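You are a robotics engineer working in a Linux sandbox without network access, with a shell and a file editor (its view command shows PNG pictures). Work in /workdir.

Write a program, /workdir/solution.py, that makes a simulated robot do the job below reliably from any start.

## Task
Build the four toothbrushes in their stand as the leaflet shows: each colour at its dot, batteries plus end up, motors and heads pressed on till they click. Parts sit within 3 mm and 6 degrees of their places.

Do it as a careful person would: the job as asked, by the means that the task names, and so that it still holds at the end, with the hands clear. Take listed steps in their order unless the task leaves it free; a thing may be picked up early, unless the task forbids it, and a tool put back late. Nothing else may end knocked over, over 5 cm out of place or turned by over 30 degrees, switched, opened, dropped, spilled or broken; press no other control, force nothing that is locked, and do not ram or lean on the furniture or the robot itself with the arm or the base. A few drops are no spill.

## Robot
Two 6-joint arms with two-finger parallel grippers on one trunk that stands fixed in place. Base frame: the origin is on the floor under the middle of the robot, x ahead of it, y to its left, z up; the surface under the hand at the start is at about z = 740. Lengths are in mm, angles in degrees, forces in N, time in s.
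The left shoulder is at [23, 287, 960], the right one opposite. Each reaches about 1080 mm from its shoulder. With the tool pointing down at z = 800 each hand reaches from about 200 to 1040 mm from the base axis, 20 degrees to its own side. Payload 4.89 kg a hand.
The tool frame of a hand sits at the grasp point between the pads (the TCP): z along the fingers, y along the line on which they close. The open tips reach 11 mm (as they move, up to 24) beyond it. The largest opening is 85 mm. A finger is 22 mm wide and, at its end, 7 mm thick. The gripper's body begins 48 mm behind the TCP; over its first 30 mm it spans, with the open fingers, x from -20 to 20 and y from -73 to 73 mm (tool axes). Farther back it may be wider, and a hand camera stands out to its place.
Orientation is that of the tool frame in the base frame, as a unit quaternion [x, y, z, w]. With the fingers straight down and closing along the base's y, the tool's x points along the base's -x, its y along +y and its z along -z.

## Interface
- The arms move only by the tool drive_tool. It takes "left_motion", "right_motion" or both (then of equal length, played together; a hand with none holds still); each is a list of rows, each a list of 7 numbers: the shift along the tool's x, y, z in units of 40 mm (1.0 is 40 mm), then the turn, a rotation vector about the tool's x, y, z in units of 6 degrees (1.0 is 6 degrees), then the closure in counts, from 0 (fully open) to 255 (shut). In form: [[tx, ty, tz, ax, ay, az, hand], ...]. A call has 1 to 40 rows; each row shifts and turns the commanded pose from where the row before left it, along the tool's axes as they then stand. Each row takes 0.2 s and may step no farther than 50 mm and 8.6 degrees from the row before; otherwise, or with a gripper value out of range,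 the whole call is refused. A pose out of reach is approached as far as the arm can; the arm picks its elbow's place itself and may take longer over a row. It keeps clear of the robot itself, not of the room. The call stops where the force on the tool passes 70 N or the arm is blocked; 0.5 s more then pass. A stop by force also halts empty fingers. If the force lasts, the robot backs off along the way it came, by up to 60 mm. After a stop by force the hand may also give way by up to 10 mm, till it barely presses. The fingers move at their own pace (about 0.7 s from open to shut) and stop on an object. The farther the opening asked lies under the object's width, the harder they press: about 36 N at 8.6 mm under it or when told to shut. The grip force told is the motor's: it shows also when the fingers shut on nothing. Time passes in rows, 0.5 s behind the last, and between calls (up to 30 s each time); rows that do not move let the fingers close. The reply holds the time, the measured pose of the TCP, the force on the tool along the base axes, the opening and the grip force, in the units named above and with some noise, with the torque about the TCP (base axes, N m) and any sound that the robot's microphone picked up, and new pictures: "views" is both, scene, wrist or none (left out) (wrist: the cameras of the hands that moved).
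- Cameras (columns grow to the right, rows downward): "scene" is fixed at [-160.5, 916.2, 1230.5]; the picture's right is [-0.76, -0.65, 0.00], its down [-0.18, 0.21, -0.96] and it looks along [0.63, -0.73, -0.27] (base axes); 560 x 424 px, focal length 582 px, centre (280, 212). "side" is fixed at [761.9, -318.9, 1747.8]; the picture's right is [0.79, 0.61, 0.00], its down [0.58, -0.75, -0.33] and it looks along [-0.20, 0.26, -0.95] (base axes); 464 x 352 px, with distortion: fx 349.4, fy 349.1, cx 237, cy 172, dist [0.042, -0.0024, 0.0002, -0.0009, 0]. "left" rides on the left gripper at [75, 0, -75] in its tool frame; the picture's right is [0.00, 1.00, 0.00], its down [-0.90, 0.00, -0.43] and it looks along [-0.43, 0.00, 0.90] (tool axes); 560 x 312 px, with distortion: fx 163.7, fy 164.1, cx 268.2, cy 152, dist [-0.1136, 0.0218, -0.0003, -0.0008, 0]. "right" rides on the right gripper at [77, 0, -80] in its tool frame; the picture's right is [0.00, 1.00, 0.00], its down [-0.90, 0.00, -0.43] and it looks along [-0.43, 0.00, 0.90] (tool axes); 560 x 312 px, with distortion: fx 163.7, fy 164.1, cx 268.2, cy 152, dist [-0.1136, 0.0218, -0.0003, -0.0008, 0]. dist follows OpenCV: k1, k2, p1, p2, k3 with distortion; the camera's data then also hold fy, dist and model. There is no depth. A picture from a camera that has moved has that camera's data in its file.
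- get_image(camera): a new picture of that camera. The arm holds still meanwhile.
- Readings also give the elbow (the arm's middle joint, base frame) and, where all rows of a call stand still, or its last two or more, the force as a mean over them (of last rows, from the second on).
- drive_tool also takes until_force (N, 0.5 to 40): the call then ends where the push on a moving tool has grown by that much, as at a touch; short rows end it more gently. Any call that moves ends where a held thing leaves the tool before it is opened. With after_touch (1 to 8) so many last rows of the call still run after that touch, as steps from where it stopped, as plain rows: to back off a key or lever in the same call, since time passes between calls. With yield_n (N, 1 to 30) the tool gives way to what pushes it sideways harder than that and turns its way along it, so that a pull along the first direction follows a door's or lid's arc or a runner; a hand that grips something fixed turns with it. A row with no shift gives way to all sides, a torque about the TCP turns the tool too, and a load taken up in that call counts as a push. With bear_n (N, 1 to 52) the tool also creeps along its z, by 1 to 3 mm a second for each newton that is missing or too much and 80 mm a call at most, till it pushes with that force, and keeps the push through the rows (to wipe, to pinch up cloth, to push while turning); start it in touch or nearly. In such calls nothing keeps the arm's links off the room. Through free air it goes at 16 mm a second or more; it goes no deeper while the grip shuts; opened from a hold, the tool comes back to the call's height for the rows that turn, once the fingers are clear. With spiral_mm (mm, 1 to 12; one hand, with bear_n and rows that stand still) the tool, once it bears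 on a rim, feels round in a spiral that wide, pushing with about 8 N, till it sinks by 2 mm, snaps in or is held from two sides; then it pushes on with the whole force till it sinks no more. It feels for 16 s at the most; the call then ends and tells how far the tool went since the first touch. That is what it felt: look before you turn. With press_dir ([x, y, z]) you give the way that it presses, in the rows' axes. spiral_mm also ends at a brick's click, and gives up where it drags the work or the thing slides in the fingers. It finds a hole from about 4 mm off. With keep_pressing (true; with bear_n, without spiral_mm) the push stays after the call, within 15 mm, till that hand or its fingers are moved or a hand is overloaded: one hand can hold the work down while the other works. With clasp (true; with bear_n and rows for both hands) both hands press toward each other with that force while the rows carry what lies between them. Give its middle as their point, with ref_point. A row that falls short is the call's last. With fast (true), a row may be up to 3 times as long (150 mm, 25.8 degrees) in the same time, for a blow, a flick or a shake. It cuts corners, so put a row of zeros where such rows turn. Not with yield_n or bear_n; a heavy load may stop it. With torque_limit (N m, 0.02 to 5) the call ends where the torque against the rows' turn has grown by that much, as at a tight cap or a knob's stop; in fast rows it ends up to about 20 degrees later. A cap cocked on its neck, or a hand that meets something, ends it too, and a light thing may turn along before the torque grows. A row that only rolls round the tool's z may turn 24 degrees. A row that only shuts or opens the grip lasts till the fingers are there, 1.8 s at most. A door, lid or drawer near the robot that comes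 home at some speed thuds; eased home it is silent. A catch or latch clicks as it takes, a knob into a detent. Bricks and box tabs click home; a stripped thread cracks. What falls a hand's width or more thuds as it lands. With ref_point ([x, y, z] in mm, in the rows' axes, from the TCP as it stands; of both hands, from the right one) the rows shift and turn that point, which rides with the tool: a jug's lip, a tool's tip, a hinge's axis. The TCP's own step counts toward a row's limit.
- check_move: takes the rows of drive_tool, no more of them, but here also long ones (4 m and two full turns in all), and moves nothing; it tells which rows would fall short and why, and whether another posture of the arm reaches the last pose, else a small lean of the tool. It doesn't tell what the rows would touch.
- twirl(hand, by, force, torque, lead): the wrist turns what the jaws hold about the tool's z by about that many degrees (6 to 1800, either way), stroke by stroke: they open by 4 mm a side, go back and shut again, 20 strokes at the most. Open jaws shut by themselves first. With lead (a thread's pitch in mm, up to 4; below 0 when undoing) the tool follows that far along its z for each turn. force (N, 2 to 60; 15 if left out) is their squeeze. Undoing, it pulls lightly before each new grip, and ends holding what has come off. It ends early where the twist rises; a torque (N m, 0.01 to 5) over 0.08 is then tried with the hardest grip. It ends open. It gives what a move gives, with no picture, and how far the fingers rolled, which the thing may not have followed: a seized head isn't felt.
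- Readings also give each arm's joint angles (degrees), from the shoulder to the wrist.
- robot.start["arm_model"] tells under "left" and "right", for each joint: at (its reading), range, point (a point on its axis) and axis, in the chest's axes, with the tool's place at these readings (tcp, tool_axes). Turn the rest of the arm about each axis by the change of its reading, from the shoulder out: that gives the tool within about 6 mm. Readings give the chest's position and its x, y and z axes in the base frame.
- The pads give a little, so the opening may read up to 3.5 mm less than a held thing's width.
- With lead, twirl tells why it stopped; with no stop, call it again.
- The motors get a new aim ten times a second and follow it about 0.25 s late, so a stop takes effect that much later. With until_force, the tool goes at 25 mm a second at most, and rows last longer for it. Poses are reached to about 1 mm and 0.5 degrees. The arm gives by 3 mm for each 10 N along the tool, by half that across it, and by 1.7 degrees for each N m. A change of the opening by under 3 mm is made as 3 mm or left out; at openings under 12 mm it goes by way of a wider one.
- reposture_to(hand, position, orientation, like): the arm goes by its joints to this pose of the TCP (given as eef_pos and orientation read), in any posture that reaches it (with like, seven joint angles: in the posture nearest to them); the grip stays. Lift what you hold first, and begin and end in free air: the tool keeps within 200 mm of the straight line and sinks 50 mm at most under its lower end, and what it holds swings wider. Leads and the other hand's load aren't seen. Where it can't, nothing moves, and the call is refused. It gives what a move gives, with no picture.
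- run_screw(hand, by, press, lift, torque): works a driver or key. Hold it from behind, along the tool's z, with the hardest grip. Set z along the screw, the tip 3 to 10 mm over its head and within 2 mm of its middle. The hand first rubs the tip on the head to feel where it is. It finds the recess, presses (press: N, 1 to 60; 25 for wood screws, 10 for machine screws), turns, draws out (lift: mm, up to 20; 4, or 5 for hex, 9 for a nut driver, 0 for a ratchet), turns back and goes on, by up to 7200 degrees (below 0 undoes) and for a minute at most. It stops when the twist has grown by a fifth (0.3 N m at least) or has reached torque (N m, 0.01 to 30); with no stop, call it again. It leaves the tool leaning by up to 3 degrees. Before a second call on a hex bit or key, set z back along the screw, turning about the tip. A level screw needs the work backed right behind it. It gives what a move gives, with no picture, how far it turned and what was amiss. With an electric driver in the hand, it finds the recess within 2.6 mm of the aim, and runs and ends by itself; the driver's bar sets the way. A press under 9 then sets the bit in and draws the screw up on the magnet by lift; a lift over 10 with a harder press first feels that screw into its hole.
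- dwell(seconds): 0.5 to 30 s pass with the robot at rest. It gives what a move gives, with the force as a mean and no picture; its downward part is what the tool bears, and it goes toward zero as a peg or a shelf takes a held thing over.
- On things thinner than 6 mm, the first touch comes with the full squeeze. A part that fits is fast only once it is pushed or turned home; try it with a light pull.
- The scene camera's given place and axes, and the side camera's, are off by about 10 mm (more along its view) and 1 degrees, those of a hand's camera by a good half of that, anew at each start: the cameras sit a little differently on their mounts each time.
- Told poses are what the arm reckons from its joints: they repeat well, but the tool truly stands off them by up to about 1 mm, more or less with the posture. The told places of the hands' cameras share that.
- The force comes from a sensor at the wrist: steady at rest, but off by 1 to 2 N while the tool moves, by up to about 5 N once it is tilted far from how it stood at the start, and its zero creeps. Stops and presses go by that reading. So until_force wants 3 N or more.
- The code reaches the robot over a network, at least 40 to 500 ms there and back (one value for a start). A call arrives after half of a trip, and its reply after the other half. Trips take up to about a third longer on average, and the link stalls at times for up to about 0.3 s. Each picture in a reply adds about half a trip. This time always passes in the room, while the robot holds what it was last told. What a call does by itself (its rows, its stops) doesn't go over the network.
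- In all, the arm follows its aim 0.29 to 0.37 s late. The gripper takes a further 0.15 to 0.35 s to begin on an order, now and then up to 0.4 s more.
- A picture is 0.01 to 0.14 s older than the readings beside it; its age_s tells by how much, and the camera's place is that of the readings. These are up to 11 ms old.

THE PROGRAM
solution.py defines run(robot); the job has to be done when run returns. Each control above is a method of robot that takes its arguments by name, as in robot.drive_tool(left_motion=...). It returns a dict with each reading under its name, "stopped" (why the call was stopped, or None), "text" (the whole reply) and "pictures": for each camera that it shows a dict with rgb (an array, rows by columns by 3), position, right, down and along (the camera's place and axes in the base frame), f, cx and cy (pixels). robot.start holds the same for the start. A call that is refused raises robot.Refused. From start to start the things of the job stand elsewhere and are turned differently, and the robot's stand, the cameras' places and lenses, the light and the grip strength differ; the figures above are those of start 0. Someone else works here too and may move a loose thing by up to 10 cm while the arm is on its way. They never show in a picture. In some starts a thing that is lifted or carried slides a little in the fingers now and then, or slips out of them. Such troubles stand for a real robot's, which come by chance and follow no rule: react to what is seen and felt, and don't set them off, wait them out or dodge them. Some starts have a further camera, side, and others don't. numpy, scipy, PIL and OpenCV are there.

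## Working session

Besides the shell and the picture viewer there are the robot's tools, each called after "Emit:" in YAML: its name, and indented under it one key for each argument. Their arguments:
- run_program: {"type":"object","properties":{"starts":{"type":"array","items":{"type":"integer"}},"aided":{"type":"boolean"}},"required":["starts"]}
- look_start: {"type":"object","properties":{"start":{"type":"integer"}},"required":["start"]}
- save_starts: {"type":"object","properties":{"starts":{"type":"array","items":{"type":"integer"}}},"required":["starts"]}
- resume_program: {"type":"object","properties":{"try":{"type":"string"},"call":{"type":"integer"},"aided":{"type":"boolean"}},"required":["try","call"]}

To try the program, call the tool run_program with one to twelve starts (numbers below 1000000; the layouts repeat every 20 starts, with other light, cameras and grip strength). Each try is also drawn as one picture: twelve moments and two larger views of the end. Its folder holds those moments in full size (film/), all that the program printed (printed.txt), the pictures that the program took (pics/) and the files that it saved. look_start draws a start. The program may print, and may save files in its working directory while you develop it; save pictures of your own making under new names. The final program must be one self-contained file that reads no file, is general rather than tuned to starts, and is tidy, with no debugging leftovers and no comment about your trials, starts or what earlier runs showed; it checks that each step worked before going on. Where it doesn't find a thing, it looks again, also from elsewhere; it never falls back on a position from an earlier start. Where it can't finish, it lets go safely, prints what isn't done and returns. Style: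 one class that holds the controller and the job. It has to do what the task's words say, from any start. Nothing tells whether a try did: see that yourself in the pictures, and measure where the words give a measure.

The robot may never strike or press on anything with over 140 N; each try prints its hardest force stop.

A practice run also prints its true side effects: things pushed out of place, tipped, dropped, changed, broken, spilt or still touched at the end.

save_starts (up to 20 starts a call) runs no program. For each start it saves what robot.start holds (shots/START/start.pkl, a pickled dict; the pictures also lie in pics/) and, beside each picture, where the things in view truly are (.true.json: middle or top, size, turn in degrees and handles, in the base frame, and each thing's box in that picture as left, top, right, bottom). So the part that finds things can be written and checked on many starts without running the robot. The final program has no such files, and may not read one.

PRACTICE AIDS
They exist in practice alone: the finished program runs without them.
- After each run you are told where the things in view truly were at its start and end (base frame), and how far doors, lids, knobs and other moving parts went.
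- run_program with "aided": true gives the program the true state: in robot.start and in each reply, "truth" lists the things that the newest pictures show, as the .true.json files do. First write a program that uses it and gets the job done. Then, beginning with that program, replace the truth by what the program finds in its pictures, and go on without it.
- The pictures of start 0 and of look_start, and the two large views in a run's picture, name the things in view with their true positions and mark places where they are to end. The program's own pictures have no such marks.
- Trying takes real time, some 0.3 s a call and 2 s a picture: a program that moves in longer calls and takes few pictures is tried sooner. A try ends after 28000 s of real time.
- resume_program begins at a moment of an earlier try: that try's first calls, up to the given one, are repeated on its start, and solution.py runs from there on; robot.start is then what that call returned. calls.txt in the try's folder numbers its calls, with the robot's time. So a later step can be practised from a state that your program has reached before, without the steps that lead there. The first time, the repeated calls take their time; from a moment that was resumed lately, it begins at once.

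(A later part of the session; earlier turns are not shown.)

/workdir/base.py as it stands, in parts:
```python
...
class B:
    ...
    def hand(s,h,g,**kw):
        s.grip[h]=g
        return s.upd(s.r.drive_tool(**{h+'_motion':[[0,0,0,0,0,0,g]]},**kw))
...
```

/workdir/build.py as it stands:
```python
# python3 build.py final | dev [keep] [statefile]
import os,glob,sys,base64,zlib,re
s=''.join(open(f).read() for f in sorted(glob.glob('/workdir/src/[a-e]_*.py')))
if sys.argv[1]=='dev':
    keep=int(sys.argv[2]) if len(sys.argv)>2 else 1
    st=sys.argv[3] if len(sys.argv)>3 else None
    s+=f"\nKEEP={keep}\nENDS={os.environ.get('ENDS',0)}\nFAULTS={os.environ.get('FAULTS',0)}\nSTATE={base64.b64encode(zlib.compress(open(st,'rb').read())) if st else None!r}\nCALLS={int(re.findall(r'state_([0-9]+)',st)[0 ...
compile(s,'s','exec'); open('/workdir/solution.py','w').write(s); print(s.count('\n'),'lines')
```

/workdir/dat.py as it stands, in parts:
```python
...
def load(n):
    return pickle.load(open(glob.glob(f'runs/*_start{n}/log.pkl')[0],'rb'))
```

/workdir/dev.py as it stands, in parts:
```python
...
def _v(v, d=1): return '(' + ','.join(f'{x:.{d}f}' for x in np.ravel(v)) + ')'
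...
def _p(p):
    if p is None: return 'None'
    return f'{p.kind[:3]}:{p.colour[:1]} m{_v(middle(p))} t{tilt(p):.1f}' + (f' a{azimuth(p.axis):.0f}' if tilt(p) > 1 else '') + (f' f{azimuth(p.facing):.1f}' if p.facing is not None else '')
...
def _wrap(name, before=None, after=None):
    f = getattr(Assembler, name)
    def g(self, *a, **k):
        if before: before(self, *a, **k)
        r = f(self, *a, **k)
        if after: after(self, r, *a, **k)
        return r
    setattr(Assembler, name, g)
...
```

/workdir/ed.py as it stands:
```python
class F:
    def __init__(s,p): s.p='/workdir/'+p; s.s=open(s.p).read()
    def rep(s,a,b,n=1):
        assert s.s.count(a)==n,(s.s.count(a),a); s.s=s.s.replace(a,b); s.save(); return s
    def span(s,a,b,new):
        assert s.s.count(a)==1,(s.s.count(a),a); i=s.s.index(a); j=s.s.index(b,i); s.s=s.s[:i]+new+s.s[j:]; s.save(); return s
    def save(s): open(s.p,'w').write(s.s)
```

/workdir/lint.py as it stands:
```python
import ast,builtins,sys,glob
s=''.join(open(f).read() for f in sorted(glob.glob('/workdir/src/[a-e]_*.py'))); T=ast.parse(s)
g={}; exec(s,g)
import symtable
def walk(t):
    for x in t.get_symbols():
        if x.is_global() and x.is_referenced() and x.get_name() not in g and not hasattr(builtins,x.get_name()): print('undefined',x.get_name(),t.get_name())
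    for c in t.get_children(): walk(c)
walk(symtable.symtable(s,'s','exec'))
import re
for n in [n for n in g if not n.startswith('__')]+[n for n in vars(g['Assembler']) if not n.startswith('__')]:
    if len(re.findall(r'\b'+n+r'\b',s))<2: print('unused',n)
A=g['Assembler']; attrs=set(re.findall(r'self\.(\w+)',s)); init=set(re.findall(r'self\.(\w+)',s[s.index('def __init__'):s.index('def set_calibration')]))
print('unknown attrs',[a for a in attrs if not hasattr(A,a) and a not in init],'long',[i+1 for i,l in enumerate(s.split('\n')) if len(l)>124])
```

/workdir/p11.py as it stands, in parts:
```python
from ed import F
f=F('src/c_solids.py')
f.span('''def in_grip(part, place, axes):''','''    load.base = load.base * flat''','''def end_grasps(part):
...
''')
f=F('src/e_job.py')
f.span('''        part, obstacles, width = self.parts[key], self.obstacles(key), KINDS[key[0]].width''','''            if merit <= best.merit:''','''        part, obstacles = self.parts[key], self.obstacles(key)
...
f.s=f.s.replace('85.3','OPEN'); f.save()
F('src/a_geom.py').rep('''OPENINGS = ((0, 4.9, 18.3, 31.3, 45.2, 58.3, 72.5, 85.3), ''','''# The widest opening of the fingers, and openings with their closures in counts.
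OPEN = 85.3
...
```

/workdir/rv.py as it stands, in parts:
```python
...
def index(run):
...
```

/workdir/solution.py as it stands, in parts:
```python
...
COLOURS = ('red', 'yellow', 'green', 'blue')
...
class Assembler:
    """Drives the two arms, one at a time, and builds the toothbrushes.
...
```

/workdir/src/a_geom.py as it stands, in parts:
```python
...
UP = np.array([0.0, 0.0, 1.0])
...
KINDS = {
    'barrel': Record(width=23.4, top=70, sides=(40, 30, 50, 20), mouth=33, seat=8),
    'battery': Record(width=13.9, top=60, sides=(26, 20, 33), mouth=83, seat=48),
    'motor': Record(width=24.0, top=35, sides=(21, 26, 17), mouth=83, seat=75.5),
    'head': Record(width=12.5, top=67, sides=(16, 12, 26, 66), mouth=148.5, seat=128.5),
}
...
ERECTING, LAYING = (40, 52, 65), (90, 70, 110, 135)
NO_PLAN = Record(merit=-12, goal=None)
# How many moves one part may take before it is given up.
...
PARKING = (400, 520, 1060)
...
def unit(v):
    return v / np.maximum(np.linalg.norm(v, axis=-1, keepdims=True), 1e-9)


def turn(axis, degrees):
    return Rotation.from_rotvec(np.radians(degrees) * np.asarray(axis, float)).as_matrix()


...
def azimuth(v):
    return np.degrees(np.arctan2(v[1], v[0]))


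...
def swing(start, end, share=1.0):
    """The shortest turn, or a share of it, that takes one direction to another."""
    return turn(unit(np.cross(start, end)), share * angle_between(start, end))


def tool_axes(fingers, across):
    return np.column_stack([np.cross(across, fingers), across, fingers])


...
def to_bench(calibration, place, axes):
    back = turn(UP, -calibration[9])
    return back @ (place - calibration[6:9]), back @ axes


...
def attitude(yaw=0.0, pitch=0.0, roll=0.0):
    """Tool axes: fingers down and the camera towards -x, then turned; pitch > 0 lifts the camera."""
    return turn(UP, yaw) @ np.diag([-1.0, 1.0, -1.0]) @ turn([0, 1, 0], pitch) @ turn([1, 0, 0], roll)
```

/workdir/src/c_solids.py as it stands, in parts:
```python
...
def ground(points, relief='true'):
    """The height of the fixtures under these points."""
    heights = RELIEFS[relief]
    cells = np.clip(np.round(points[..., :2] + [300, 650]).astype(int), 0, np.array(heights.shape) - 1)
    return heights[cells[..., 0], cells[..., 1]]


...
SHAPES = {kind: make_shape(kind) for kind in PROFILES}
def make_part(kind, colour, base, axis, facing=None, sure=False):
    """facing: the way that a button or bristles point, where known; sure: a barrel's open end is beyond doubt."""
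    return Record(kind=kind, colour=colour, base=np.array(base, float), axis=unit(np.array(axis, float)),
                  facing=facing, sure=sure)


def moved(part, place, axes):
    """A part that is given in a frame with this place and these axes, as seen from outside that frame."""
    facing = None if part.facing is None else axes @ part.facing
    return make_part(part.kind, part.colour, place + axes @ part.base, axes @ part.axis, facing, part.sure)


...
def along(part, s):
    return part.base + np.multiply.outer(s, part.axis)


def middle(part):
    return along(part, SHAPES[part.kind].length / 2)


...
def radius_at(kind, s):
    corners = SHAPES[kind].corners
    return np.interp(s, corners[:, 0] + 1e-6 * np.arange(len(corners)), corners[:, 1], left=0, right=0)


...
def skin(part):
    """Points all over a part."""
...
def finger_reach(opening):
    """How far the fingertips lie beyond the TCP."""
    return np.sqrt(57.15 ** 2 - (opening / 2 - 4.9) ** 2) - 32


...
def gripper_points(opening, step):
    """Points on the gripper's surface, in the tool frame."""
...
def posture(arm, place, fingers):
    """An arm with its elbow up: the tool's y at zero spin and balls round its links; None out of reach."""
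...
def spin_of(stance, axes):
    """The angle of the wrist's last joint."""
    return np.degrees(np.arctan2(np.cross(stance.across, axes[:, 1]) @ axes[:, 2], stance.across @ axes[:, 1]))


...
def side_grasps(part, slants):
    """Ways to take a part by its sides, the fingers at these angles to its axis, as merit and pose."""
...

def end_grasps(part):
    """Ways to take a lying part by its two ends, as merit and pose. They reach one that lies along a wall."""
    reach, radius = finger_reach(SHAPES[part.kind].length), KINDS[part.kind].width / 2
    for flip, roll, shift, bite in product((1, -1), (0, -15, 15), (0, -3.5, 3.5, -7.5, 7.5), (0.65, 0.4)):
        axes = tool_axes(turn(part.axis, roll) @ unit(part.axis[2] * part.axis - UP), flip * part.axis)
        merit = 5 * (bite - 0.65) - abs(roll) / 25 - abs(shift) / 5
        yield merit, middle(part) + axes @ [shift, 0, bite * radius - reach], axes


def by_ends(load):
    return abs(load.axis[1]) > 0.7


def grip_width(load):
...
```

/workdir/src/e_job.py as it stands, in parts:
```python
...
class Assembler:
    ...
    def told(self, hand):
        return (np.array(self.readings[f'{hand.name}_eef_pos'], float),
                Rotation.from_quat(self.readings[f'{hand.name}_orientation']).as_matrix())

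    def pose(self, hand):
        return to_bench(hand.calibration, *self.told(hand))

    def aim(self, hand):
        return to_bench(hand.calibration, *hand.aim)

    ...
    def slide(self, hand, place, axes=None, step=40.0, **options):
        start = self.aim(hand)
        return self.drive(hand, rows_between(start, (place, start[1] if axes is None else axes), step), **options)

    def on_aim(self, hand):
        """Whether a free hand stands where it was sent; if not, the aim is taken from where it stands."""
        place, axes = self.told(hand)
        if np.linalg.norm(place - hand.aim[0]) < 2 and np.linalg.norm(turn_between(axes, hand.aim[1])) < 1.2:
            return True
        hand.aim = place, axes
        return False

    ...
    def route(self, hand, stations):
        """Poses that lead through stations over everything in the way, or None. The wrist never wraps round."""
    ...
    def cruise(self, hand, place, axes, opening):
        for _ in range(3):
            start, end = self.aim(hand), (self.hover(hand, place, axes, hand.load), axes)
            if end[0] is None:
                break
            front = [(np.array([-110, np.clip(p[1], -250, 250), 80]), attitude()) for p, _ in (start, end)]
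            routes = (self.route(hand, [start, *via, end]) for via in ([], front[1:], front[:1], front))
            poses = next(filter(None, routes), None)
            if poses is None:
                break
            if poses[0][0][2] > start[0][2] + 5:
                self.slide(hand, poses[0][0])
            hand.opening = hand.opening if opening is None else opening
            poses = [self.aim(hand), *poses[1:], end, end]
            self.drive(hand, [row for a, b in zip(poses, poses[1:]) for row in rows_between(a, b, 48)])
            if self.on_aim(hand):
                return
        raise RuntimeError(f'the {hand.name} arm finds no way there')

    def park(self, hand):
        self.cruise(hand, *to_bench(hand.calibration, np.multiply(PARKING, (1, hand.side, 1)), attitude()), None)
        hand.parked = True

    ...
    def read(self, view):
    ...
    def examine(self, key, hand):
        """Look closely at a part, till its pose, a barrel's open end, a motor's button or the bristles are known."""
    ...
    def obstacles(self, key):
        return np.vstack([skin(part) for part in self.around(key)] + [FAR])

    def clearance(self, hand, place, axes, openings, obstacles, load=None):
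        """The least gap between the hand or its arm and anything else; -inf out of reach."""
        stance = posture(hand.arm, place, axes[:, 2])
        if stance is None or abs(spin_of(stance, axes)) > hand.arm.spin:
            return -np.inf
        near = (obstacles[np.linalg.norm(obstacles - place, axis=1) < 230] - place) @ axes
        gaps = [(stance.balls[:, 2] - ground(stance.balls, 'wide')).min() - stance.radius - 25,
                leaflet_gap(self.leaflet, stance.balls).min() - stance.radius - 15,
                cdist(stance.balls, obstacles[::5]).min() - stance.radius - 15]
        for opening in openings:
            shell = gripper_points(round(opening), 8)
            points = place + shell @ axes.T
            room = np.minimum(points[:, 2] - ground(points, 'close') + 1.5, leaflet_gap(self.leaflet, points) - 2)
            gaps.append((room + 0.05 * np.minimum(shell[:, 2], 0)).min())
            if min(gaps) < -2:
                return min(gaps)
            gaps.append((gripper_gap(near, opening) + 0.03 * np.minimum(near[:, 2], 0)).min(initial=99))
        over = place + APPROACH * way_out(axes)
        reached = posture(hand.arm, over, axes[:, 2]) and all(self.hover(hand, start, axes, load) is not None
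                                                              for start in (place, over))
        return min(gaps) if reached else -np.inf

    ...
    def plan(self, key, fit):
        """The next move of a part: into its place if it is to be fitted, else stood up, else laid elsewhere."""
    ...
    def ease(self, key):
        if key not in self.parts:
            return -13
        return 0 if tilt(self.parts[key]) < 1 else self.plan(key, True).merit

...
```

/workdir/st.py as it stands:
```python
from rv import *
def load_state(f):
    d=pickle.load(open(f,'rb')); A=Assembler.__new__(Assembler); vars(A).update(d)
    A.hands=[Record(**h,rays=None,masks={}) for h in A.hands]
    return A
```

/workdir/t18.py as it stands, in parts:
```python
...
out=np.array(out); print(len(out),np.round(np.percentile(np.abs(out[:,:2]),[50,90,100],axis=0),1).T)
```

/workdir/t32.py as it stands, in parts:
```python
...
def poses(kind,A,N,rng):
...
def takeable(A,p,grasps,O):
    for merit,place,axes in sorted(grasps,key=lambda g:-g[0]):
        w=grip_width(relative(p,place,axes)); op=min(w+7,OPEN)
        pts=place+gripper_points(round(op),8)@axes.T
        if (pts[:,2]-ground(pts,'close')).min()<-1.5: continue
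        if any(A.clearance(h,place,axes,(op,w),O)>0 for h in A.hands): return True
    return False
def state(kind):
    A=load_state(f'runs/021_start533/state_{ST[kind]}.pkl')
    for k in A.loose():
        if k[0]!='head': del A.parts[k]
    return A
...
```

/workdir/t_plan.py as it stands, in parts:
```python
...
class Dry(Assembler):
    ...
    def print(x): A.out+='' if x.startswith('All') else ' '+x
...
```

```bash
cd /workdir && cat > t33.py <<'EOF'
from t32 import *
def skew_ends(part):
    reach, radius = finger_reach(SHAPES[part.kind].length), KINDS[part.kind].width / 2
    down=unit(part.axis[2]*part.axis-UP)
    for flip,skew,roll,shift,bite in product((1,-1),(-9,9,-18,18),(0,-15,15),(0,-3.5,3.5,-7.5,7.5),(.65,.4)):
        axes=turn(down,skew)@tool_axes(turn(part.axis,roll)@down,flip*part.axis)
        yield -abs(skew)/9, middle(part)+axes@[shift,0,bite*radius-reach], axes
def shoves(part):
    L,r=SHAPES[part.kind].length,KINDS[part.kind].width/2
    for sign,across,lean,roll,shift,flip in product((1,-1),(0,90),(0,20,40),(0,-15,15),(0,-4,4,-8,8),(0,180)):
        way=sign*part.axis; side=np.cross(UP,way)
        if across==90 and abs(shift)>5: continue
        axes=turn(way,roll)@turn(side,-lean)@tool_axes(-UP,turn(UP,across+flip)@way)
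        lead=7.5 if across==0 else 11
        tip=middle(part)-way*(L/2)+shift*side-.3*r*UP
        yield way, tip-finger_reach(0)*axes[:,2]-lead*unit(way-(way@axes[:,2])*axes[:,2]), axes, (across,lean,roll,shift)
def can_shove(A,p,O,G):
    memo={}
    for way,place,axes,tag in shoves(p):
        def ok(d):
            pts=place+d*way+gripper_points(0,8)@axes.T
            return (pts[:,2]-ground(pts,'close')).min()>-1.5 and any(A.clearance(h,place+d*way,axes,(0,),O)>0 for h in A.hands)
        if not ok(-6): continue
        for d in range(5,61,5):
            q=moved(p,d*way,np.eye(3)); S=skin(q)
            if not ok(d) or (S[:,2]-ground(S,'shrunk')).min()<-1.5 or cdist(S[::3],O[::2]).min()<2: break
            k=(round(way@p.axis),d)
            if k not in memo: memo[k]=takeable(A,q,G(q),O)
            if memo[k]: return d,tag
for kind in sys.argv[1:]:
    A=state(kind); O=A.obstacles(None); bad=pickle.load(open(f'v/bad_{kind}.pkl','rb')); C=Counter(); rest=[]; t=time.time()
    if kind=='battery': bad+=[make_part(kind,'black',(x+25,y,7),(-1,0,0)) for x,y in ((19,133.5),(30,135),(40,133),(5,137),(-10,132),(20,-136))]
    G=lambda p:[*side_grasps(p,LAYING),*[g for g in end_grasps(p) if g[2][2,2]<-.9]]
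    for p in bad:
        a=takeable(A,p,skew_ends(p),O); b=can_shove(A,p,O,G); C[(a,bool(b))]+=1
        if not b: rest.append(f'({middle(p)[0]:.0f},{middle(p)[1]:.0f},{azimuth(p.axis)%180:.0f}){"S"*a}')
        else: C['d',b[0]]+=1
    print(kind,'(skew,shove):',dict(C),f'{time.time()-t:.0f}s',' '.join(rest),flush=True)
EOF
(timeout 570 python3 t33.py barrel head > /tmp/a.txt 2>&1 & timeout 570 python3 t33.py battery motor > /tmp/b.txt 2>&1; wait); cat /tmp/a.txt /tmp/b.txt | cut -c1-520
```

```text
barrel (skew,shove): {(False, False): 9, (True, False): 2, (True, True): 2, ('d', 5): 2, (False, True): 3, ('d', 40): 2, ('d', 15): 1} 21s (-1,-179,90) (-102,-189,132) (44,95,90) (-90,-208,118)S (-141,-204,58)S (-5,174,90) (44,-109,90) (-1,-169,90) (-1,-169,90) (-6,170,90) (-7,182,88)
head (skew,shove): {(False, False): 13, (True, False): 3} 7s (0,-179,90) (-98,-212,118) (-32,-136,0) (0,-172,90) (-100,-183,36) (-5,173,90) (43,-109,90) (-66,-175,80)S (-96,-215,125) (-60,58,80)S (0,-185,90) (-4,164,83) (0,-171,90) (0,-170,90) (-65,-145,83)S (-0,170,90)
battery (skew,shove): {(False, False): 9, (True, True): 7, ('d', 10): 3, (True, False): 11, ('d', 5): 5, (False, True): 4, ('d', 15): 1, ('d', 20): 1, ('d', 35): 1} 17s (-1,175,90) (54,131,47)S (-93,-210,118) (-66,90,114)S (-68,42,60)S (49,-57,62)S (-141,-204,58)S (4,-171,90) (-100,-183,36) (-1,168,90) (50,5,60)S (4,-159,90) (-6,185,78)S (-1,172,90) (-63,106,110)S (-91,-212,125) (-59,58,80)S (-17,-132,2) (-67,-99,123)S (20,134,0)S
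motor (skew,shove): {(False, True): 6, ('d', 15): 3, (True, False): 12, (False, False): 4, ('d', 25): 1, ('d', 5): 2} 28s (-60,-76,102)S (-90,-208,118)S (62,82,47)S (55,-60,62)S (-141,-204,58)S (56,1,60)S (44,-109,90) (-49,144,169)S (-97,-245,90) (-73,-164,33) (44,105,108) (-124,-156,0)S (-60,-4,107)S (-59,3,105)S (-70,55,67)S (59,119,54)S
```

```bash
cd /workdir && python3 - <<'EOF'
from ed import F
s=open('src/c_solids.py').read()
a=s.index('def end_grasps(part):'); b=s.index('def by_ends(load):')
s=s[:a]+'''def end_grasps(part):
    """Ways to take a lying part by its two ends, as merit and pose. They reach one that lies at a wall or in a slot."""
    length, radius = SHAPES[part.kind].length, KINDS[part.kind].width / 2
    down, ends = unit(part.axis[2] * part.axis - UP), np.array([0.5, length - 0.5])
    for flip, skew, roll, bite in product((1, -1), (0, -9, 9, -18, 18), (0, -15, 15), (0.65, 0.4)):
        axes = turn(down, skew) @ tool_axes(turn(part.axis, roll) @ down, flip * part.axis)
        for shift in (0, -3.5, 3.5, -7.5, 7.5):
            place = middle(part) + axes @ [shift, 0, bite * radius - finger_reach(length)]
            if np.all(np.abs((along(part, ends) - place) @ axes[:, 0]) < 8 + radius_at(part.kind, ends) / 2):
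                yield 5 * (bite - 0.65) - (abs(skew) + abs(roll)) / 25 - abs(shift) / 5, place, axes


'''+s[b:]
open('src/c_solids.py','w').write(s)
F('src/a_geom.py').rep('NO_PLAN = Record(merit=-12,','NO_PLAN = Record(merit=-15,')
F('src/e_job.py').rep('            return -13\n','            return NO_PLAN.merit - 1\n')
EOF
cat > t34.py <<'EOF'
from t32 import *
for kind in sys.argv[1:]:
    A=state(kind); bad=pickle.load(open(f'v/bad_{kind}.pkl','rb')); out=[]; t=time.time(); k=(kind,'x')
    if kind=='battery': bad=[make_part(kind,'black',(x+25,y,7),(-1,0,0)) for x,y in ((19,133.5),(20,136),(30,135),(40,133),(5,137),(-10,132),(20,-136))]+bad
    for p in bad:
        A.parts[k]=p; P=A.plan(k,False); out.append('-' if P.goal is None else f'{P.merit:.0f}')
    print(kind,f'{out.count("-")} of {len(out)} left, {(time.time()-t)/len(bad):.1f}s each',' '.join(out),flush=True)
EOF
(timeout 570 python3 t34.py barrel head > /tmp/a.txt 2>&1 & timeout 570 python3 t34.py battery motor > /tmp/b.txt 2>&1; wait); cat /tmp/a.txt /tmp/b.txt | cut -c1-300; sed -n '326,341p' runs/023_start617/calls.txt | tr '\n' ';'
```

```text
barrel 5 of 16 left, 1.9s each -8 - - -11 -3 - -3 -11 -8 -7 - -8 -8 -7 -7 -
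head 12 of 16 left, 2.1s each - - - - - - - -8 -9 -11 - - - - -8 -
battery 12 of 32 left, 1.3s each -8 -8 - - - - -8 -14 -8 -8 -11 - -8 -9 -5 -6 -4 - -8 - - -5 - -9 -9 - -9 -8 - -8 - -9
motor 13 of 22 left, 1.5s each -7 - - -10 -9 - -5 - - - -12 - - - - -7 -7 -6 - - -10 -
326 716.2 s drive_tool;327 716.4 s get_image;328 723.9 s drive_tool;329 724.1 s get_image;330 727.8 s drive_tool;331 728.0 s get_image;332 732.8 s drive_tool;333 733.0 s get_image;334 740.0 s drive_tool;335 740.2 s get_image;336 744.4 s drive_tool;337 744.6 s get_image;338 747.3 s drive_tool;339 747.5 s get_image;340 751.8 s drive_tool;341 752.0 s get_image;
```

Emit:
save_starts:
  starts: [617]

```text
shots/617: start.pkl, pics/000_scene.true.json, pics/000_right.true.json, pics/000_left.true.json, pics/000_side.true.json
```

```bash
cd /workdir && mkdir -p bak/src_024 && cp src/* bak/src_024/ && python3 build.py dev 2 && python3 - <<'EOF'
import pickle
st=pickle.load(open('/workdir/shots/617/start.pkl','rb'))
s=open('/workdir/solution.py').read()
s+=f'''
_run, _gb = run, Assembler.get_bearings
def gb(A):
    _gb(A)
    for c in COLOURS:
        A.parts['barrel', c] = make_part('barrel', c, A.holes[c], UP, sure=True); A.parts.pop(('battery', c), None); A.done.add(('barrel', c))
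        if c != 'blue': A.done.add(('battery', c))
    A.last_seen['battery', 'blue'] = np.array([20., 120, 90])
Assembler.get_bearings = gb
def run(robot):
    robot.start.setdefault('arm_model', {st['arm_model']!r}); robot.start.setdefault('chest position', {list(st['chest position'])!r})
    robot.start.setdefault('pictures', {{}})
    _run(robot)
'''
compile(s,'s','exec'); open('/workdir/solution.py','w').write(s)
EOF
```

```text
1997 lines
```

Emit:
resume_program:
  try: "023_start617"
  call: 338

```text
start 617: the program ran to its end; ended at 1647 s after 379 calls; force stops 0; side effects: none; picture: runs/025_start617/film.png
truly, at the start (base frame, mm): toothbrush barrel middle [723.0, 19.0, 752.0], turned 93.0 degrees; toothbrush battery middle [419.0, 369.0, 777.0], turned 122.0 degrees; toothbrush barrel middle [640.0, 244.0, 789.0], turned 84.0 degrees; toothbrush battery middle [671.0, 436.0, 765.0], turned -87.0 degrees; toothbrush barrel middle [652.0, 83.0, 789.0], turned 133.0 degrees; toothbrush battery middle [489.0, 245.0, 777.0], turned -136.0 degrees; toothbrush barrel middle [695.0, 105.0, 777.0], turned 98.0 degrees; toothbrush battery middle [491.0, -34.0, 777.0], turned -138.0 degrees; red banded motor middle [692.0, -141.0, 752.0], turned -95.0 degrees; brush head middle [459.0, -255.0, 790.0], turned -90.0 degrees; yellow banded motor middle [690.0, -277.0, 753.0], turned 42.0 degrees; brush head middle [459.0, -105.0, 790.0], turned -90.0 degrees; green banded motor middle [540.0, -103.0, 764.0], turned -23.0 degrees; brush head middle [459.0, -205.0, 790.0], turned -90.0 degrees; blue banded motor middle [750.0, -200.0, 752.0], turned 28.0 degrees; brush head middle [459.0, -155.0, 790.0], turned -90.0 degrees
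truly, at the end (base frame, mm): toothbrush barrel middle [569.0, 149.0, 797.0], turned 125.0 degrees; toothbrush battery middle [569.0, 90.0, 799.0], turned 110.0 degrees; toothbrush barrel middle [569.0, 90.0, 797.0], turned 84.0 degrees; toothbrush battery middle [570.0, -31.0, 799.0], turned 60.0 degrees; toothbrush barrel middle [569.0, 30.0, 797.0], turned 147.0 degrees; toothbrush battery middle [569.0, 30.0, 799.0], turned -131.0 degrees; toothbrush barrel middle [570.0, -31.0, 797.0], turned 99.0 degrees; red banded motor middle [435.0, 87.0, 764.0], turned 74.0 degrees; brush head middle [459.0, -255.0, 790.0], turned -90.0 degrees; yellow banded motor middle [569.0, 90.0, 864.0], turned -91.0 degrees; brush head middle [459.0, -105.0, 790.0], turned -90.0 degrees; green banded motor middle [639.0, -120.0, 788.0], turned 115.0 degrees; brush head middle [459.0, -205.0, 790.0], turned -90.0 degrees; blue banded motor middle [570.0, -31.0, 864.0], turned -90.0 degrees; brush head middle [459.0, -155.0, 790.0], turned -90.0 degrees; toothbrush stand middle [561.0, 60.0, 769.0], turned -90.0 degrees

Setback: the right arm finds no way there.
Setback: the right arm finds no way there.
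Setback: the right arm finds no way there.
Setback: the right arm finds no way there.
Setback: the right arm finds no way there.
Setback: the right arm finds no way there.
Setback: the right arm finds no way there.
Setback: the right arm finds no way there.
Setback: the right arm finds no way there.
Setback: the right arm finds no way there.
Setback: the right arm finds no way there.
Setback: the right arm finds no way there.
Setback: the right arm finds no way there.
Setback: the right arm finds no way there.
Setback: the right arm finds no way there.
Setback: the right arm finds no way there.
Setback: the right arm finds no way there.
Setback: the right arm finds no way there.
Setback: the right arm finds no way there.
Setback: the right arm finds no way there.
Setback: the right arm finds no way there.
Setback: the right arm finds no way there.
Setback: the right arm finds no way there.
Setback: the right arm finds no way there.
Setback: the right arm finds no way there.
Setback: the right arm finds no way there.
Setback: the right arm finds no way there.
Setback: the right arm finds no way there.
Setback: the right arm finds no way there.
Setback: the right arm finds no way there.
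Setback: the right arm finds no way there.
Setback: the right arm finds no way there.
Setback: the right arm finds no way there.
Setback: the right arm finds no way there.
Setback: the right arm finds no way there.
Setback: the right arm finds no way there.
Setback: the right arm finds no way there.
Setback: the right arm finds no way there.
Setback: the right arm finds no way there.
Setback: the right arm finds no way there.
Setback: the right arm finds no way there.
Setback: the right arm finds no way there.
Setback: the right arm finds no way there.
Setback: the right arm finds no way there.
Setback: the right arm finds no way there.
Setback: the right arm finds no way there.
Setback: the right arm finds no way there.
Setback: the right arm finds no way there.
Setback: the right arm finds no way there.
Setback: the right arm finds no way there.
Setback: the right arm finds no way there.
Setback: the right arm finds no way there.
Setback: the right arm finds no way there.
Setback: the right arm finds no way there.
Stopped: the right arm finds no way there.
Not fitted: red motor, green motor, red head, yellow head, green head, blue head.
calls 379 pics 96 sim 1647 real 1808 cpu 99 mem 233
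```

```bash
cd /workdir && f=runs/025_start617/log.txt; n=$(grep -n "no way there" $f | head -1 | cut -d: -f1); sed -n "$((n-26)),$((n+8))p" $f | cut -c1-200; echo ...; grep -n "!!" $f | cut -c1-200 | tail -5; grep -n "battery/blue" $f | head -8 | cut -c1-170; ls runs/025_start617/state_* | sed 's/.*state_//' | sort -n | tr '\n' ' '
```

```text
[340 t1537 r1660]   locate True d(0.2,0.1,-0.0) met0.78 like1.30 
[343 t1541 r1665]   locate True d(0.1,0.1,-0.0) met0.81 like1.30 
[343 t1541 r1665]  examined motor/red left [336, 338, 340, 343] mot:r m(-111.0,1.9,36.5) t0.0 f1.1 
[343 t1541 r1665]  plan left m-0.4 slant0 roll0 down0 open40 gap11.8 {'yaw': 40.0, 'cost': 0.1}
[345 t1547 r1670]   guarded False F(-0.1,0.6,-0.2) w40.5 tcp(-110.8,1.8,80.3)
[346 t1547 r1671]   last look d(0.1,0.2,0.1) met0.85 like0.71 
[347 t1551 r1673]   guarded False F(-0.1,1.0,0.1) w40.5 tcp(-110.4,2.0,34.3)
[348 t1552 r1676]   grip 0 F(-0.3,0.6,0.7) w23.7 tcp(-110.5,2.0,34.3)
[351 t1555 r1684]   !! thud stopped in row 8 (left hand): the held thing left the tool; the commanded pose is now the measured one
[351 t1557 r1684]  SETBACK the motor has slipped
[351 t1557 r1684]   unload False F(-0.1,0.4,-0.5) w0.0 foot(-85.57,22.63,157.90) t0.2
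[352 t1558 r1686]   grip 0 F(-0.2,0.5,-0.5) w0.0 foot(-85.17,22.42,157.90) t0.2
[352 t1558 r1686]  LOSE motor/red (-85.2,22.5,194.4) unload
[352 t1558 r1688] == advance motor/green
[359 t1575 r1706]  pick_out [('motor/red', 'mot:r m(-134.7,27.8,12.9) t87.0 a164')]
[365 t1592 r1721]   locate True d(0.3,-0.7,0.1) met0.89 like1.79 
[365 t1592 r1721]  examined motor/green right [363, 365] mot:g m(-74.4,-240.9,11.9) t89.8 a102 
[365 t1592 r1724]  plan right m-7.8 slant65 roll-28 down37 open31 gap-0.2 {'upright': True, 'spot': '(70,-180,0)', 'yaw': 60.0, 'cost': 0.2}
[367 t1606 r1737]   guarded False F(-0.4,-0.1,2.0) w31.6 tcp(-38.4,-248.7,72.9)
[368 t1606 r1738]   last look d(0.3,0.6,0.1) met0.90 like1.25 
[369 t1610 r1741]   guarded False F(-0.3,-0.1,1.9) w31.6 tcp(-60.8,-253.6,32.8)
[370 t1611 r1744]   grip 0 F(-0.6,-0.3,2.5) w23.9 tcp(-60.9,-253.6,32.8)
[374 t1623 r1767]   guarded False F(-0.5,-0.2,0.6) w23.9 foot(70.56,-179.27,8.85) t0.4
[375 t1625 r1772]   guarded True F(-0.5,-0.9,2.1) w23.9 foot(70.66,-179.37,-0.05) t0.4
[376 t1626 r1776]   grip 36 F(-0.3,-1.1,2.1) w36.8 tcp(82.2,-159.1,21.4)
[377 t1628 r1777] == advance motor/green
[377 t1628 r1777]  SETBACK the right arm finds no way there
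[378 t1629 r1779] == advance motor/green
[378 t1629 r1779]  SETBACK the right arm finds no way there
[378 t1629 r1779] == advance motor/red
[378 t1629 r1779]  SETBACK the right arm finds no way there
[378 t1629 r1779] == advance motor/green
[378 t1629 r1779]  SETBACK the right arm finds no way there
[378 t1629 r1779] == advance motor/red
[378 t1629 r1779]  SETBACK the right arm finds no way there
...
65:[145 t1049 r1085]   !! None stopped in row 40 (right hand): the held thing left the tool; the commanded pose is now the measured one
120:[227 t1264 r1339]   !! snap None
168:[293 t1413 r1527]   !! snap None
207:[351 t1555 r1684]   !! thud stopped in row 8 (left hand): the held thing left the tool; the commanded pose is now the measured one
15:[64 t853 r848] == advance battery/blue
16:[72 t888 r875]  pick_out [('battery/blue', 'bat:b m(21.0,134.1,7.9) t92.3 a-178')]
18:[76 t895 r881]  examined battery/blue left [74, 76] bat:b m(20.2,133.8,7.4) t89.1 a180 
27:[88 t925 r922] == advance battery/blue
29:[93 t934 r929]  examined battery/blue left [91, 93] bat:b m(-109.5,-0.5,7.1) t89.7 a-82 
38:[105 t963 r966] == advance battery/blue
40:[110 t971 r974]  examined battery/blue left [108, 110] bat:b m(-110.5,-0.6,24.5) t0.0 
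64.pkl 88.pkl 105.pkl 130.pkl 147.pkl 165.pkl 183.pkl 202.pkl 235.pkl 252.pkl 269.pkl 301.pkl 313.pkl 330.pkl 352.pkl 377.pkl 378.pkl 
```

View /workdir/runs/025_start617/film.png

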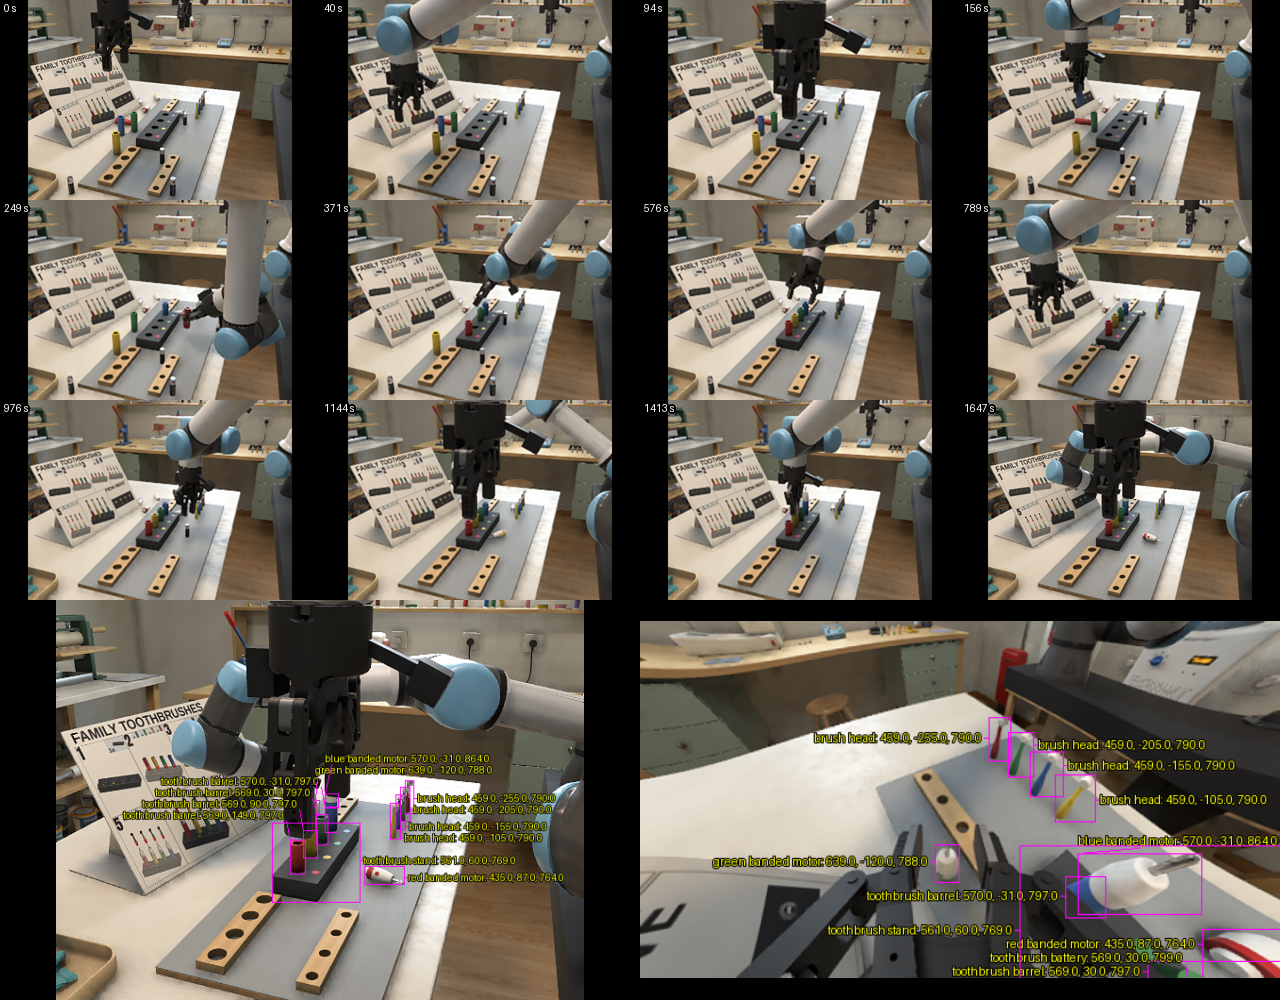

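```bash
cd /workdir && cat > t35.py <<'EOF'
from st import *
for n in (377,378):
    A=load_state(f'runs/025_start617/state_{n}.pkl'); h=A.hands[1]; p,R=A.aim(h); st=posture(h.arm,p,R[:,2])
    print(n,p.round(1),R[:,2].round(2),A.readings['right_joint angles'],'stance',st and (round(st.stretch,2),round(spin_of(st,R),1),h.arm.spin),'hover',A.hover(h,p,R))
    for dz in (-60,-40,-20,0,20,40,80,120):
        s=posture(h.arm,p+dz*UP,R[:,2]); print('  ',dz,s and round(spin_of(s,R),1),end='')
    print()
    pk=to_bench(h.calibration,np.multiply(PARKING,(1,-1,1)),attitude())
    for end in (pk,(np.array([-110,-150,80.]),attitude())):
        log=[]; hv=A.hover
        def hover(hand,place,axes,load=None):
            r=hv(hand,place,axes,load); s=posture(hand.arm,place,axes[:,2]); log.append((place.round(),r is not None,s and round(spin_of(s,axes),1),s and round(s.stretch,2))); return r
        A.hover=hover; r=A.route(h,[(p,R),end]); del A.hover; print('  route',r is not None,len(log),log[-1:] )
EOF
python3 t35.py
```

```text
377 [  81.7 -159.7   66.4] [-0.45 -0.78 -0.42] [27.2, 78.7, 0.0, 16.4, 34.3, 119.3, -14.9] stance (np.float64(0.99), np.float64(-15.2), 167.0) hover None
   -60 -15.2   -40 -15.2   -20 -15.2   0 -15.2   20 None   40 None   80 None   120 None
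  route False 1 [(array([  82., -160.,   66.]), False, np.float64(-15.2), np.float64(0.99))]
  route False 1 [(array([  82., -160.,   66.]), False, np.float64(-15.2), np.float64(0.99))]
378 [  81.7 -159.7  106.4] [-0.45 -0.78 -0.42] [27.2, 77.3, 0.0, 13.4, 29.9, 119.3, -14.9] stance None hover None
   -60 -15.2   -40 -15.2   -20 None   0 None   20 None   40 None   80 None   120 None
  route False 0 []
  route False 0 []
```

```bash
cd /workdir && python3 - <<'EOF'
from ed import F
f=F('src/e_job.py')
f.rep('''        reached = posture(hand.arm, over, axes[:, 2]) and all(self.hover(hand, start, axes, load) is not None
                                                              for start in (place, over))
''','''        starts = [(place, load), (over, load)] + [(over, None)] * bool(load)
        reached = posture(hand.arm, over, axes[:, 2]) and all(self.hover(hand, start, axes, held) is not None
                                                              for start, held in starts)
''')
F('src/e_job.py').rep('''            if poses is None:
                break
            if poses[0][0][2]''','''            if poses is None:
                self.back_off(hand)
                continue
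            if poses[0][0][2]''')
F('src/e_job.py').rep('''    def park(self, hand):
''','''    def back_off(self, hand):
        """Take a hand away from the edge of its reach: first up, turning the fingers further down, then aside."""
        place, axes = self.aim(hand)
        inwards, axes = unit((hand.arm.base - place) * [1, 1, 0]), swing(axes[:, 2], -UP, 0.5) @ axes
        for shift in (30, -30, 0, 60, -60, 120):
            goal = self.hover(hand, place + shift * inwards, axes, hand.load)
            if goal is not None:
                self.slide(hand, np.r_[place[:2], goal[2]], axes, step=15)
                self.slide(hand, goal, step=15)
                self.on_aim(hand)
                return

    def park(self, hand):
''')
EOF
tail -3 runs/025_start617/calls.txt; python3 build.py dev 2 runs/025_start617/state_378.pkl; python3 lint.py | tail -1
(timeout 560 python3 t_plan.py 100 101 102 103 104 105 106 107 108 109 > /tmp/p1.txt 2>&1 & timeout 560 python3 t_plan.py 110 111 112 113 114 115 116 117 118 119 > /tmp/p2.txt 2>&1; wait); cat /tmp/p1.txt /tmp/p2.txt | sed 's/ h\[.*\] gap/ gap/; s/spots.*//' | cut -c1-120
```

```text
715 1627.8 s drive_tool
716 1629.4 s drive_tool
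717 1646.7 s drive_tool
2011 lines
unknown attrs [] long []
100  | sim 901 takes 22 cpu 33 gap 29 
101  | sim 965 takes 24 cpu 28 gap 23 
102  [motg m-7.3] END:motor | sim 959 takes 24 cpu 40 gap 24 
103  | sim 929 takes 23 cpu 36 gap 26 
104  [motg m-5.9] | sim 881 takes 22 cpu 36 gap 27 
105  | sim 901 takes 21 cpu 23 gap 29 
106  | sim 802 takes 19 cpu 19 gap 24 
107  | sim 945 takes 23 cpu 33 gap 24 
108  [motr m-7.2] END:motor | sim 1046 takes 25 cpu 47 gap 33 
109  [motb m-6.3] | sim 797 takes 19 cpu 27 gap 27 
110  [motr m-3.8] [motb m-8.0] [motb m-7.4] | sim 802 takes 19 cpu 32 gap 24 
111  [moty m-5.2] [motr m-5.7] | sim 888 takes 21 cpu 32 gap 28 
112  | sim 904 takes 21 cpu 22 gap 31 
113  [batb m-4.3] [motr m-3.7] | sim 1002 takes 25 cpu 42 gap 26 
114  | sim 887 takes 21 cpu 31 gap 25 
115  [motr m-4.5] [motg m-4.8] | sim 1001 takes 25 cpu 39 gap 27 
116  [motr m-5.9] | sim 903 takes 23 cpu 30 gap 26 
117  [motb m-3.7] [motr m-6.4] | sim 972 takes 23 cpu 37 gap 26 
118  | sim 814 takes 19 cpu 19 gap 25 
119  [bary m-7.4] END:barrel | sim 898 takes 22 cpu 30 gap 27 
```

Emit:
resume_program:
  try: "025_start617"
  call: 716

```text
start 617: the program ran to its end; ended at 1633 s after 1 calls; force stops 0; side effects: none; picture: runs/026_start617/film.png
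truly, at the start (base frame, mm): toothbrush barrel middle [723.0, 19.0, 752.0], turned 93.0 degrees; toothbrush battery middle [419.0, 369.0, 777.0], turned 122.0 degrees; toothbrush barrel middle [640.0, 244.0, 789.0], turned 84.0 degrees; toothbrush battery middle [671.0, 436.0, 765.0], turned -87.0 degrees; toothbrush barrel middle [652.0, 83.0, 789.0], turned 133.0 degrees; toothbrush battery middle [489.0, 245.0, 777.0], turned -136.0 degrees; toothbrush barrel middle [695.0, 105.0, 777.0], turned 98.0 degrees; toothbrush battery middle [491.0, -34.0, 777.0], turned -138.0 degrees; red banded motor middle [692.0, -141.0, 752.0], turned -95.0 degrees; brush head middle [459.0, -255.0, 790.0], turned -90.0 degrees; yellow banded motor middle [690.0, -277.0, 753.0], turned 42.0 degrees; brush head middle [459.0, -105.0, 790.0], turned -90.0 degrees; green banded motor middle [540.0, -103.0, 764.0], turned -23.0 degrees; brush head middle [459.0, -205.0, 790.0], turned -90.0 degrees; blue banded motor middle [750.0, -200.0, 752.0], turned 28.0 degrees; brush head middle [459.0, -155.0, 790.0], turned -90.0 degrees
truly, at the end (base frame, mm): toothbrush barrel middle [569.0, 149.0, 797.0], turned 125.0 degrees; toothbrush barrel middle [569.0, 90.0, 797.0], turned 84.0 degrees; toothbrush battery middle [570.0, -29.0, 799.0], turned 60.0 degrees; toothbrush barrel middle [569.0, 30.0, 797.0], turned 147.0 degrees; toothbrush barrel middle [570.0, -29.0, 797.0], turned 98.0 degrees; red banded motor middle [706.0, 148.0, 751.0], turned -85.0 degrees; brush head middle [459.0, -255.0, 790.0], turned -90.0 degrees; yellow banded motor middle [761.0, -460.0, 752.0], turned 109.0 degrees; brush head middle [459.0, -105.0, 790.0], turned -90.0 degrees; green banded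 motor middle [636.0, -122.0, 788.0], turned 97.0 degrees; brush head middle [459.0, -205.0, 790.0], turned -90.0 degrees; blue banded motor middle [570.0, -29.0, 864.0], turned -115.0 degrees; brush head middle [459.0, -155.0, 790.0], turned -90.0 degrees; toothbrush stand middle [561.0, 60.0, 769.0], turned -90.0 degrees; toothbrush parts board middle [521.0, 60.0, 753.0], turned -90.0 degrees; toothbrush leaflet middle [866.0, 22.0, 873.0], turned -100.0 degrees
Stopped: the left arm finds no way there.
Not fitted: red motor, green motor, red head, yellow head, green head, blue head.
calls 379 pics 0 sim 1633 real 987 cpu 1 mem 138
```

```bash
cd /workdir && head -5 runs/026_start617/log.txt | cut -c1-200; python3 - <<'EOF'
from st import *
A=load_state('runs/025_start617/state_378.pkl'); print({k:v for k,v in A.effort.items() if v>10}, [(h.name,h.parked,A.pose(h)[0].round()) for h in A.hands])
EOF
```

```text
[379 t1633 r987]   off aim F(0.2,0.6,0.0) w85.3 tcp(-458.4,164.0,218.9)
[379 t1633 r987] end barrel/red bar:r m(0.0,90.0,45.5) t0.0
[379 t1633 r987] end barrel/yellow bar:y m(0.0,30.0,45.5) t0.0
[379 t1633 r987] end barrel/green bar:g m(0.0,-30.0,45.5) t0.0
[379 t1633 r987] end barrel/blue bar:b m(0.3,-90.3,45.5) t0.0
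{('motor', 'green'): 22, ('motor', 'red'): 22, ('head', 'yellow'): 22, ('head', 'blue'): 22} [('left', True, array([-168.,  460.,  307.])), ('right', False, array([  82., -159.,  106.]))]
```

View /workdir/runs/026_start617/film/11_1633s.png

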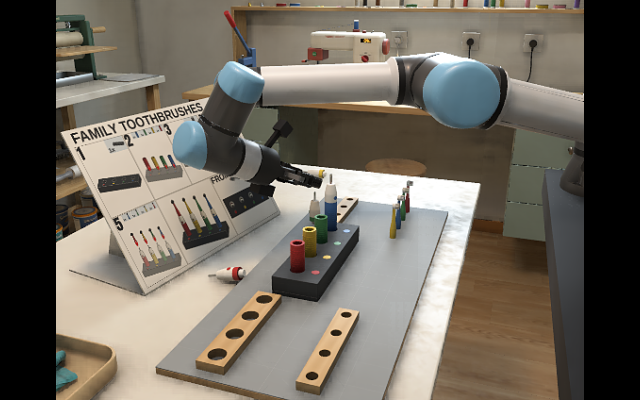

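```bash
cd /workdir && sed -i 's/for shift in (30, -30, 0, 60, -60, 120):/for shift in (30, -30, 0, 60, -60, 120, -120):/' src/e_job.py && python3 build.py dev 2 runs/025_start617/state_378.pkl && cat >> solution.py <<'EOF'
_wrap('back_off', lambda A, h: print('back_off', h.name, _v(A.pose(h)[0]), _v(A.pose(h)[1][:, 2], 2)), lambda A, r, h: print('   ->', _v(A.pose(h)[0]), _v(A.pose(h)[1][:, 2], 2)))
def _test(A):
    A.readings.update(A.robot.start)
    for h in A.hands: h.aim = A.told(h); h.parked = False
    for h in A.hands[::-1]:
        try: A.park(h); print(h.name, 'parked', _v(A.told(h)[0]))
        except RuntimeError as e: print(e)
    A.examine(('motor', 'green'), A.hands[1]); print(_p(A.parts['motor', 'green']))
Assembler.run = _test
EOF
```

```text
2011 lines
```

Emit:
resume_program:
  try: "025_start617"
  call: 716

```text
start 617: the program ran to its end; ended at 1639 s after 4 calls; force stops 0; side effects: none; picture: runs/027_start617/film.png
truly, at the start (base frame, mm): toothbrush barrel middle [723.0, 19.0, 752.0], turned 93.0 degrees; toothbrush battery middle [419.0, 369.0, 777.0], turned 122.0 degrees; toothbrush barrel middle [640.0, 244.0, 789.0], turned 84.0 degrees; toothbrush battery middle [671.0, 436.0, 765.0], turned -87.0 degrees; toothbrush barrel middle [652.0, 83.0, 789.0], turned 133.0 degrees; toothbrush battery middle [489.0, 245.0, 777.0], turned -136.0 degrees; toothbrush barrel middle [695.0, 105.0, 777.0], turned 98.0 degrees; toothbrush battery middle [491.0, -34.0, 777.0], turned -138.0 degrees; red banded motor middle [692.0, -141.0, 752.0], turned -95.0 degrees; brush head middle [459.0, -255.0, 790.0], turned -90.0 degrees; yellow banded motor middle [690.0, -277.0, 753.0], turned 42.0 degrees; brush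 head middle [459.0, -105.0, 790.0], turned -90.0 degrees; green banded motor middle [540.0, -103.0, 764.0], turned -23.0 degrees; brush head middle [459.0, -205.0, 790.0], turned -90.0 degrees; blue banded motor middle [750.0, -200.0, 752.0], turned 28.0 degrees; brush head middle [459.0, -155.0, 790.0], turned -90.0 degrees
truly, at the end (base frame, mm): toothbrush barrel middle [569.0, 149.0, 797.0], turned 125.0 degrees; toothbrush barrel middle [569.0, 90.0, 797.0], turned 84.0 degrees; toothbrush barrel middle [569.0, 30.0, 797.0], turned 147.0 degrees; toothbrush barrel middle [570.0, -29.0, 797.0], turned 98.0 degrees; red banded motor middle [706.0, 148.0, 751.0], turned -85.0 degrees; brush head middle [459.0, -255.0, 790.0], turned -90.0 degrees; yellow banded motor middle [761.0, -460.0, 752.0], turned 109.0 degrees; brush head middle [459.0, -105.0, 790.0], turned -90.0 degrees; green banded motor middle [636.0, -122.0, 788.0], turned 97.0 degrees; brush head middle [459.0, -205.0, 790.0], turned -90.0 degrees; blue banded motor middle [570.0, -29.0, 864.0], turned -115.0 degrees; brush head middle [459.0, -155.0, 790.0], turned -90.0 degrees
back_off right (79.5,-160.4,106.3) (-0.46,-0.78,-0.42)
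   -> (53.1,-175.4,141.9) (-0.27,-0.47,-0.84)
right parked (401.2,-520.9,1060.7)
back_off left (-458.4,163.9,218.9) (0.17,-0.06,-0.98)
   -> (-458.4,163.9,218.9) (0.17,-0.06,-0.98)
back_off left (-458.4,163.9,218.9) (0.17,-0.06,-0.98)
   -> (-458.4,163.9,218.9) (0.17,-0.06,-0.98)
back_off left (-458.4,163.9,218.9) (0.17,-0.06,-0.98)
   -> (-458.4,163.9,218.9) (0.17,-0.06,-0.98)
the left arm finds no way there
back_off left (-458.4,163.9,218.9) (0.17,-0.06,-0.98)
   -> (-458.4,163.9,218.9) (0.17,-0.06,-0.98)
back_off left (-458.4,163.9,218.9) (0.17,-0.06,-0.98)
   -> (-458.4,163.9,218.9) (0.17,-0.06,-0.98)
back_off left (-458.4,163.9,218.9) (0.17,-0.06,-0.98)
   -> (-458.4,163.9,218.9) (0.17,-0.06,-0.98)
ce(5, 60, 5)), views, key, wanted, height))
                 ~~~~~~~~~^^^^^^^^^^^^^^^^^^^^^^^^^^^^^^^^^^^^^^^^^^^^^^^^^^^^^^^^^^^^^^^^^^^^^^
  File "solution.py", line 1897, in g
    r = f(self, *a, **k)
  File "solution.py", line 1393, in look
    self.travel(hand, *max(options, key=lambda option: option[0])[1:], OPEN)
    ~~~~~~~~~~~^^^^^^^^^^^^^^^^^^^^^^^^^^^^^^^^^^^^^^^^^^^^^^^^^^^^^^^^^^^^^
  File "solution.py", line 1229, in travel
    self.park(other)
    ~~~~~~~~~^^^^^^^
  File "solution.py", line 1266, in park
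    self.cruise(hand, *to_bench(hand.calibration, np.multiply(PARKING, (1, hand.side, 1)), attitude()), None)
    ~~~~~~~~~~~^^^^^^^^^^^^^^^^^^^^^^^^^^^^^^^^^^^^^^^^^^^^^^^^^^^^^^^^^^^^^^^^^^^^^^^^^^^^^^^^^^^^^^^^^^^^^^
  File "solution.py", line 1251, in cruise
    raise RuntimeError(f'the {hand.name} arm finds no way there')
RuntimeError: the left arm finds no way there

calls 382 pics 0 sim 1639 real 9 cpu 1 mem 138
```

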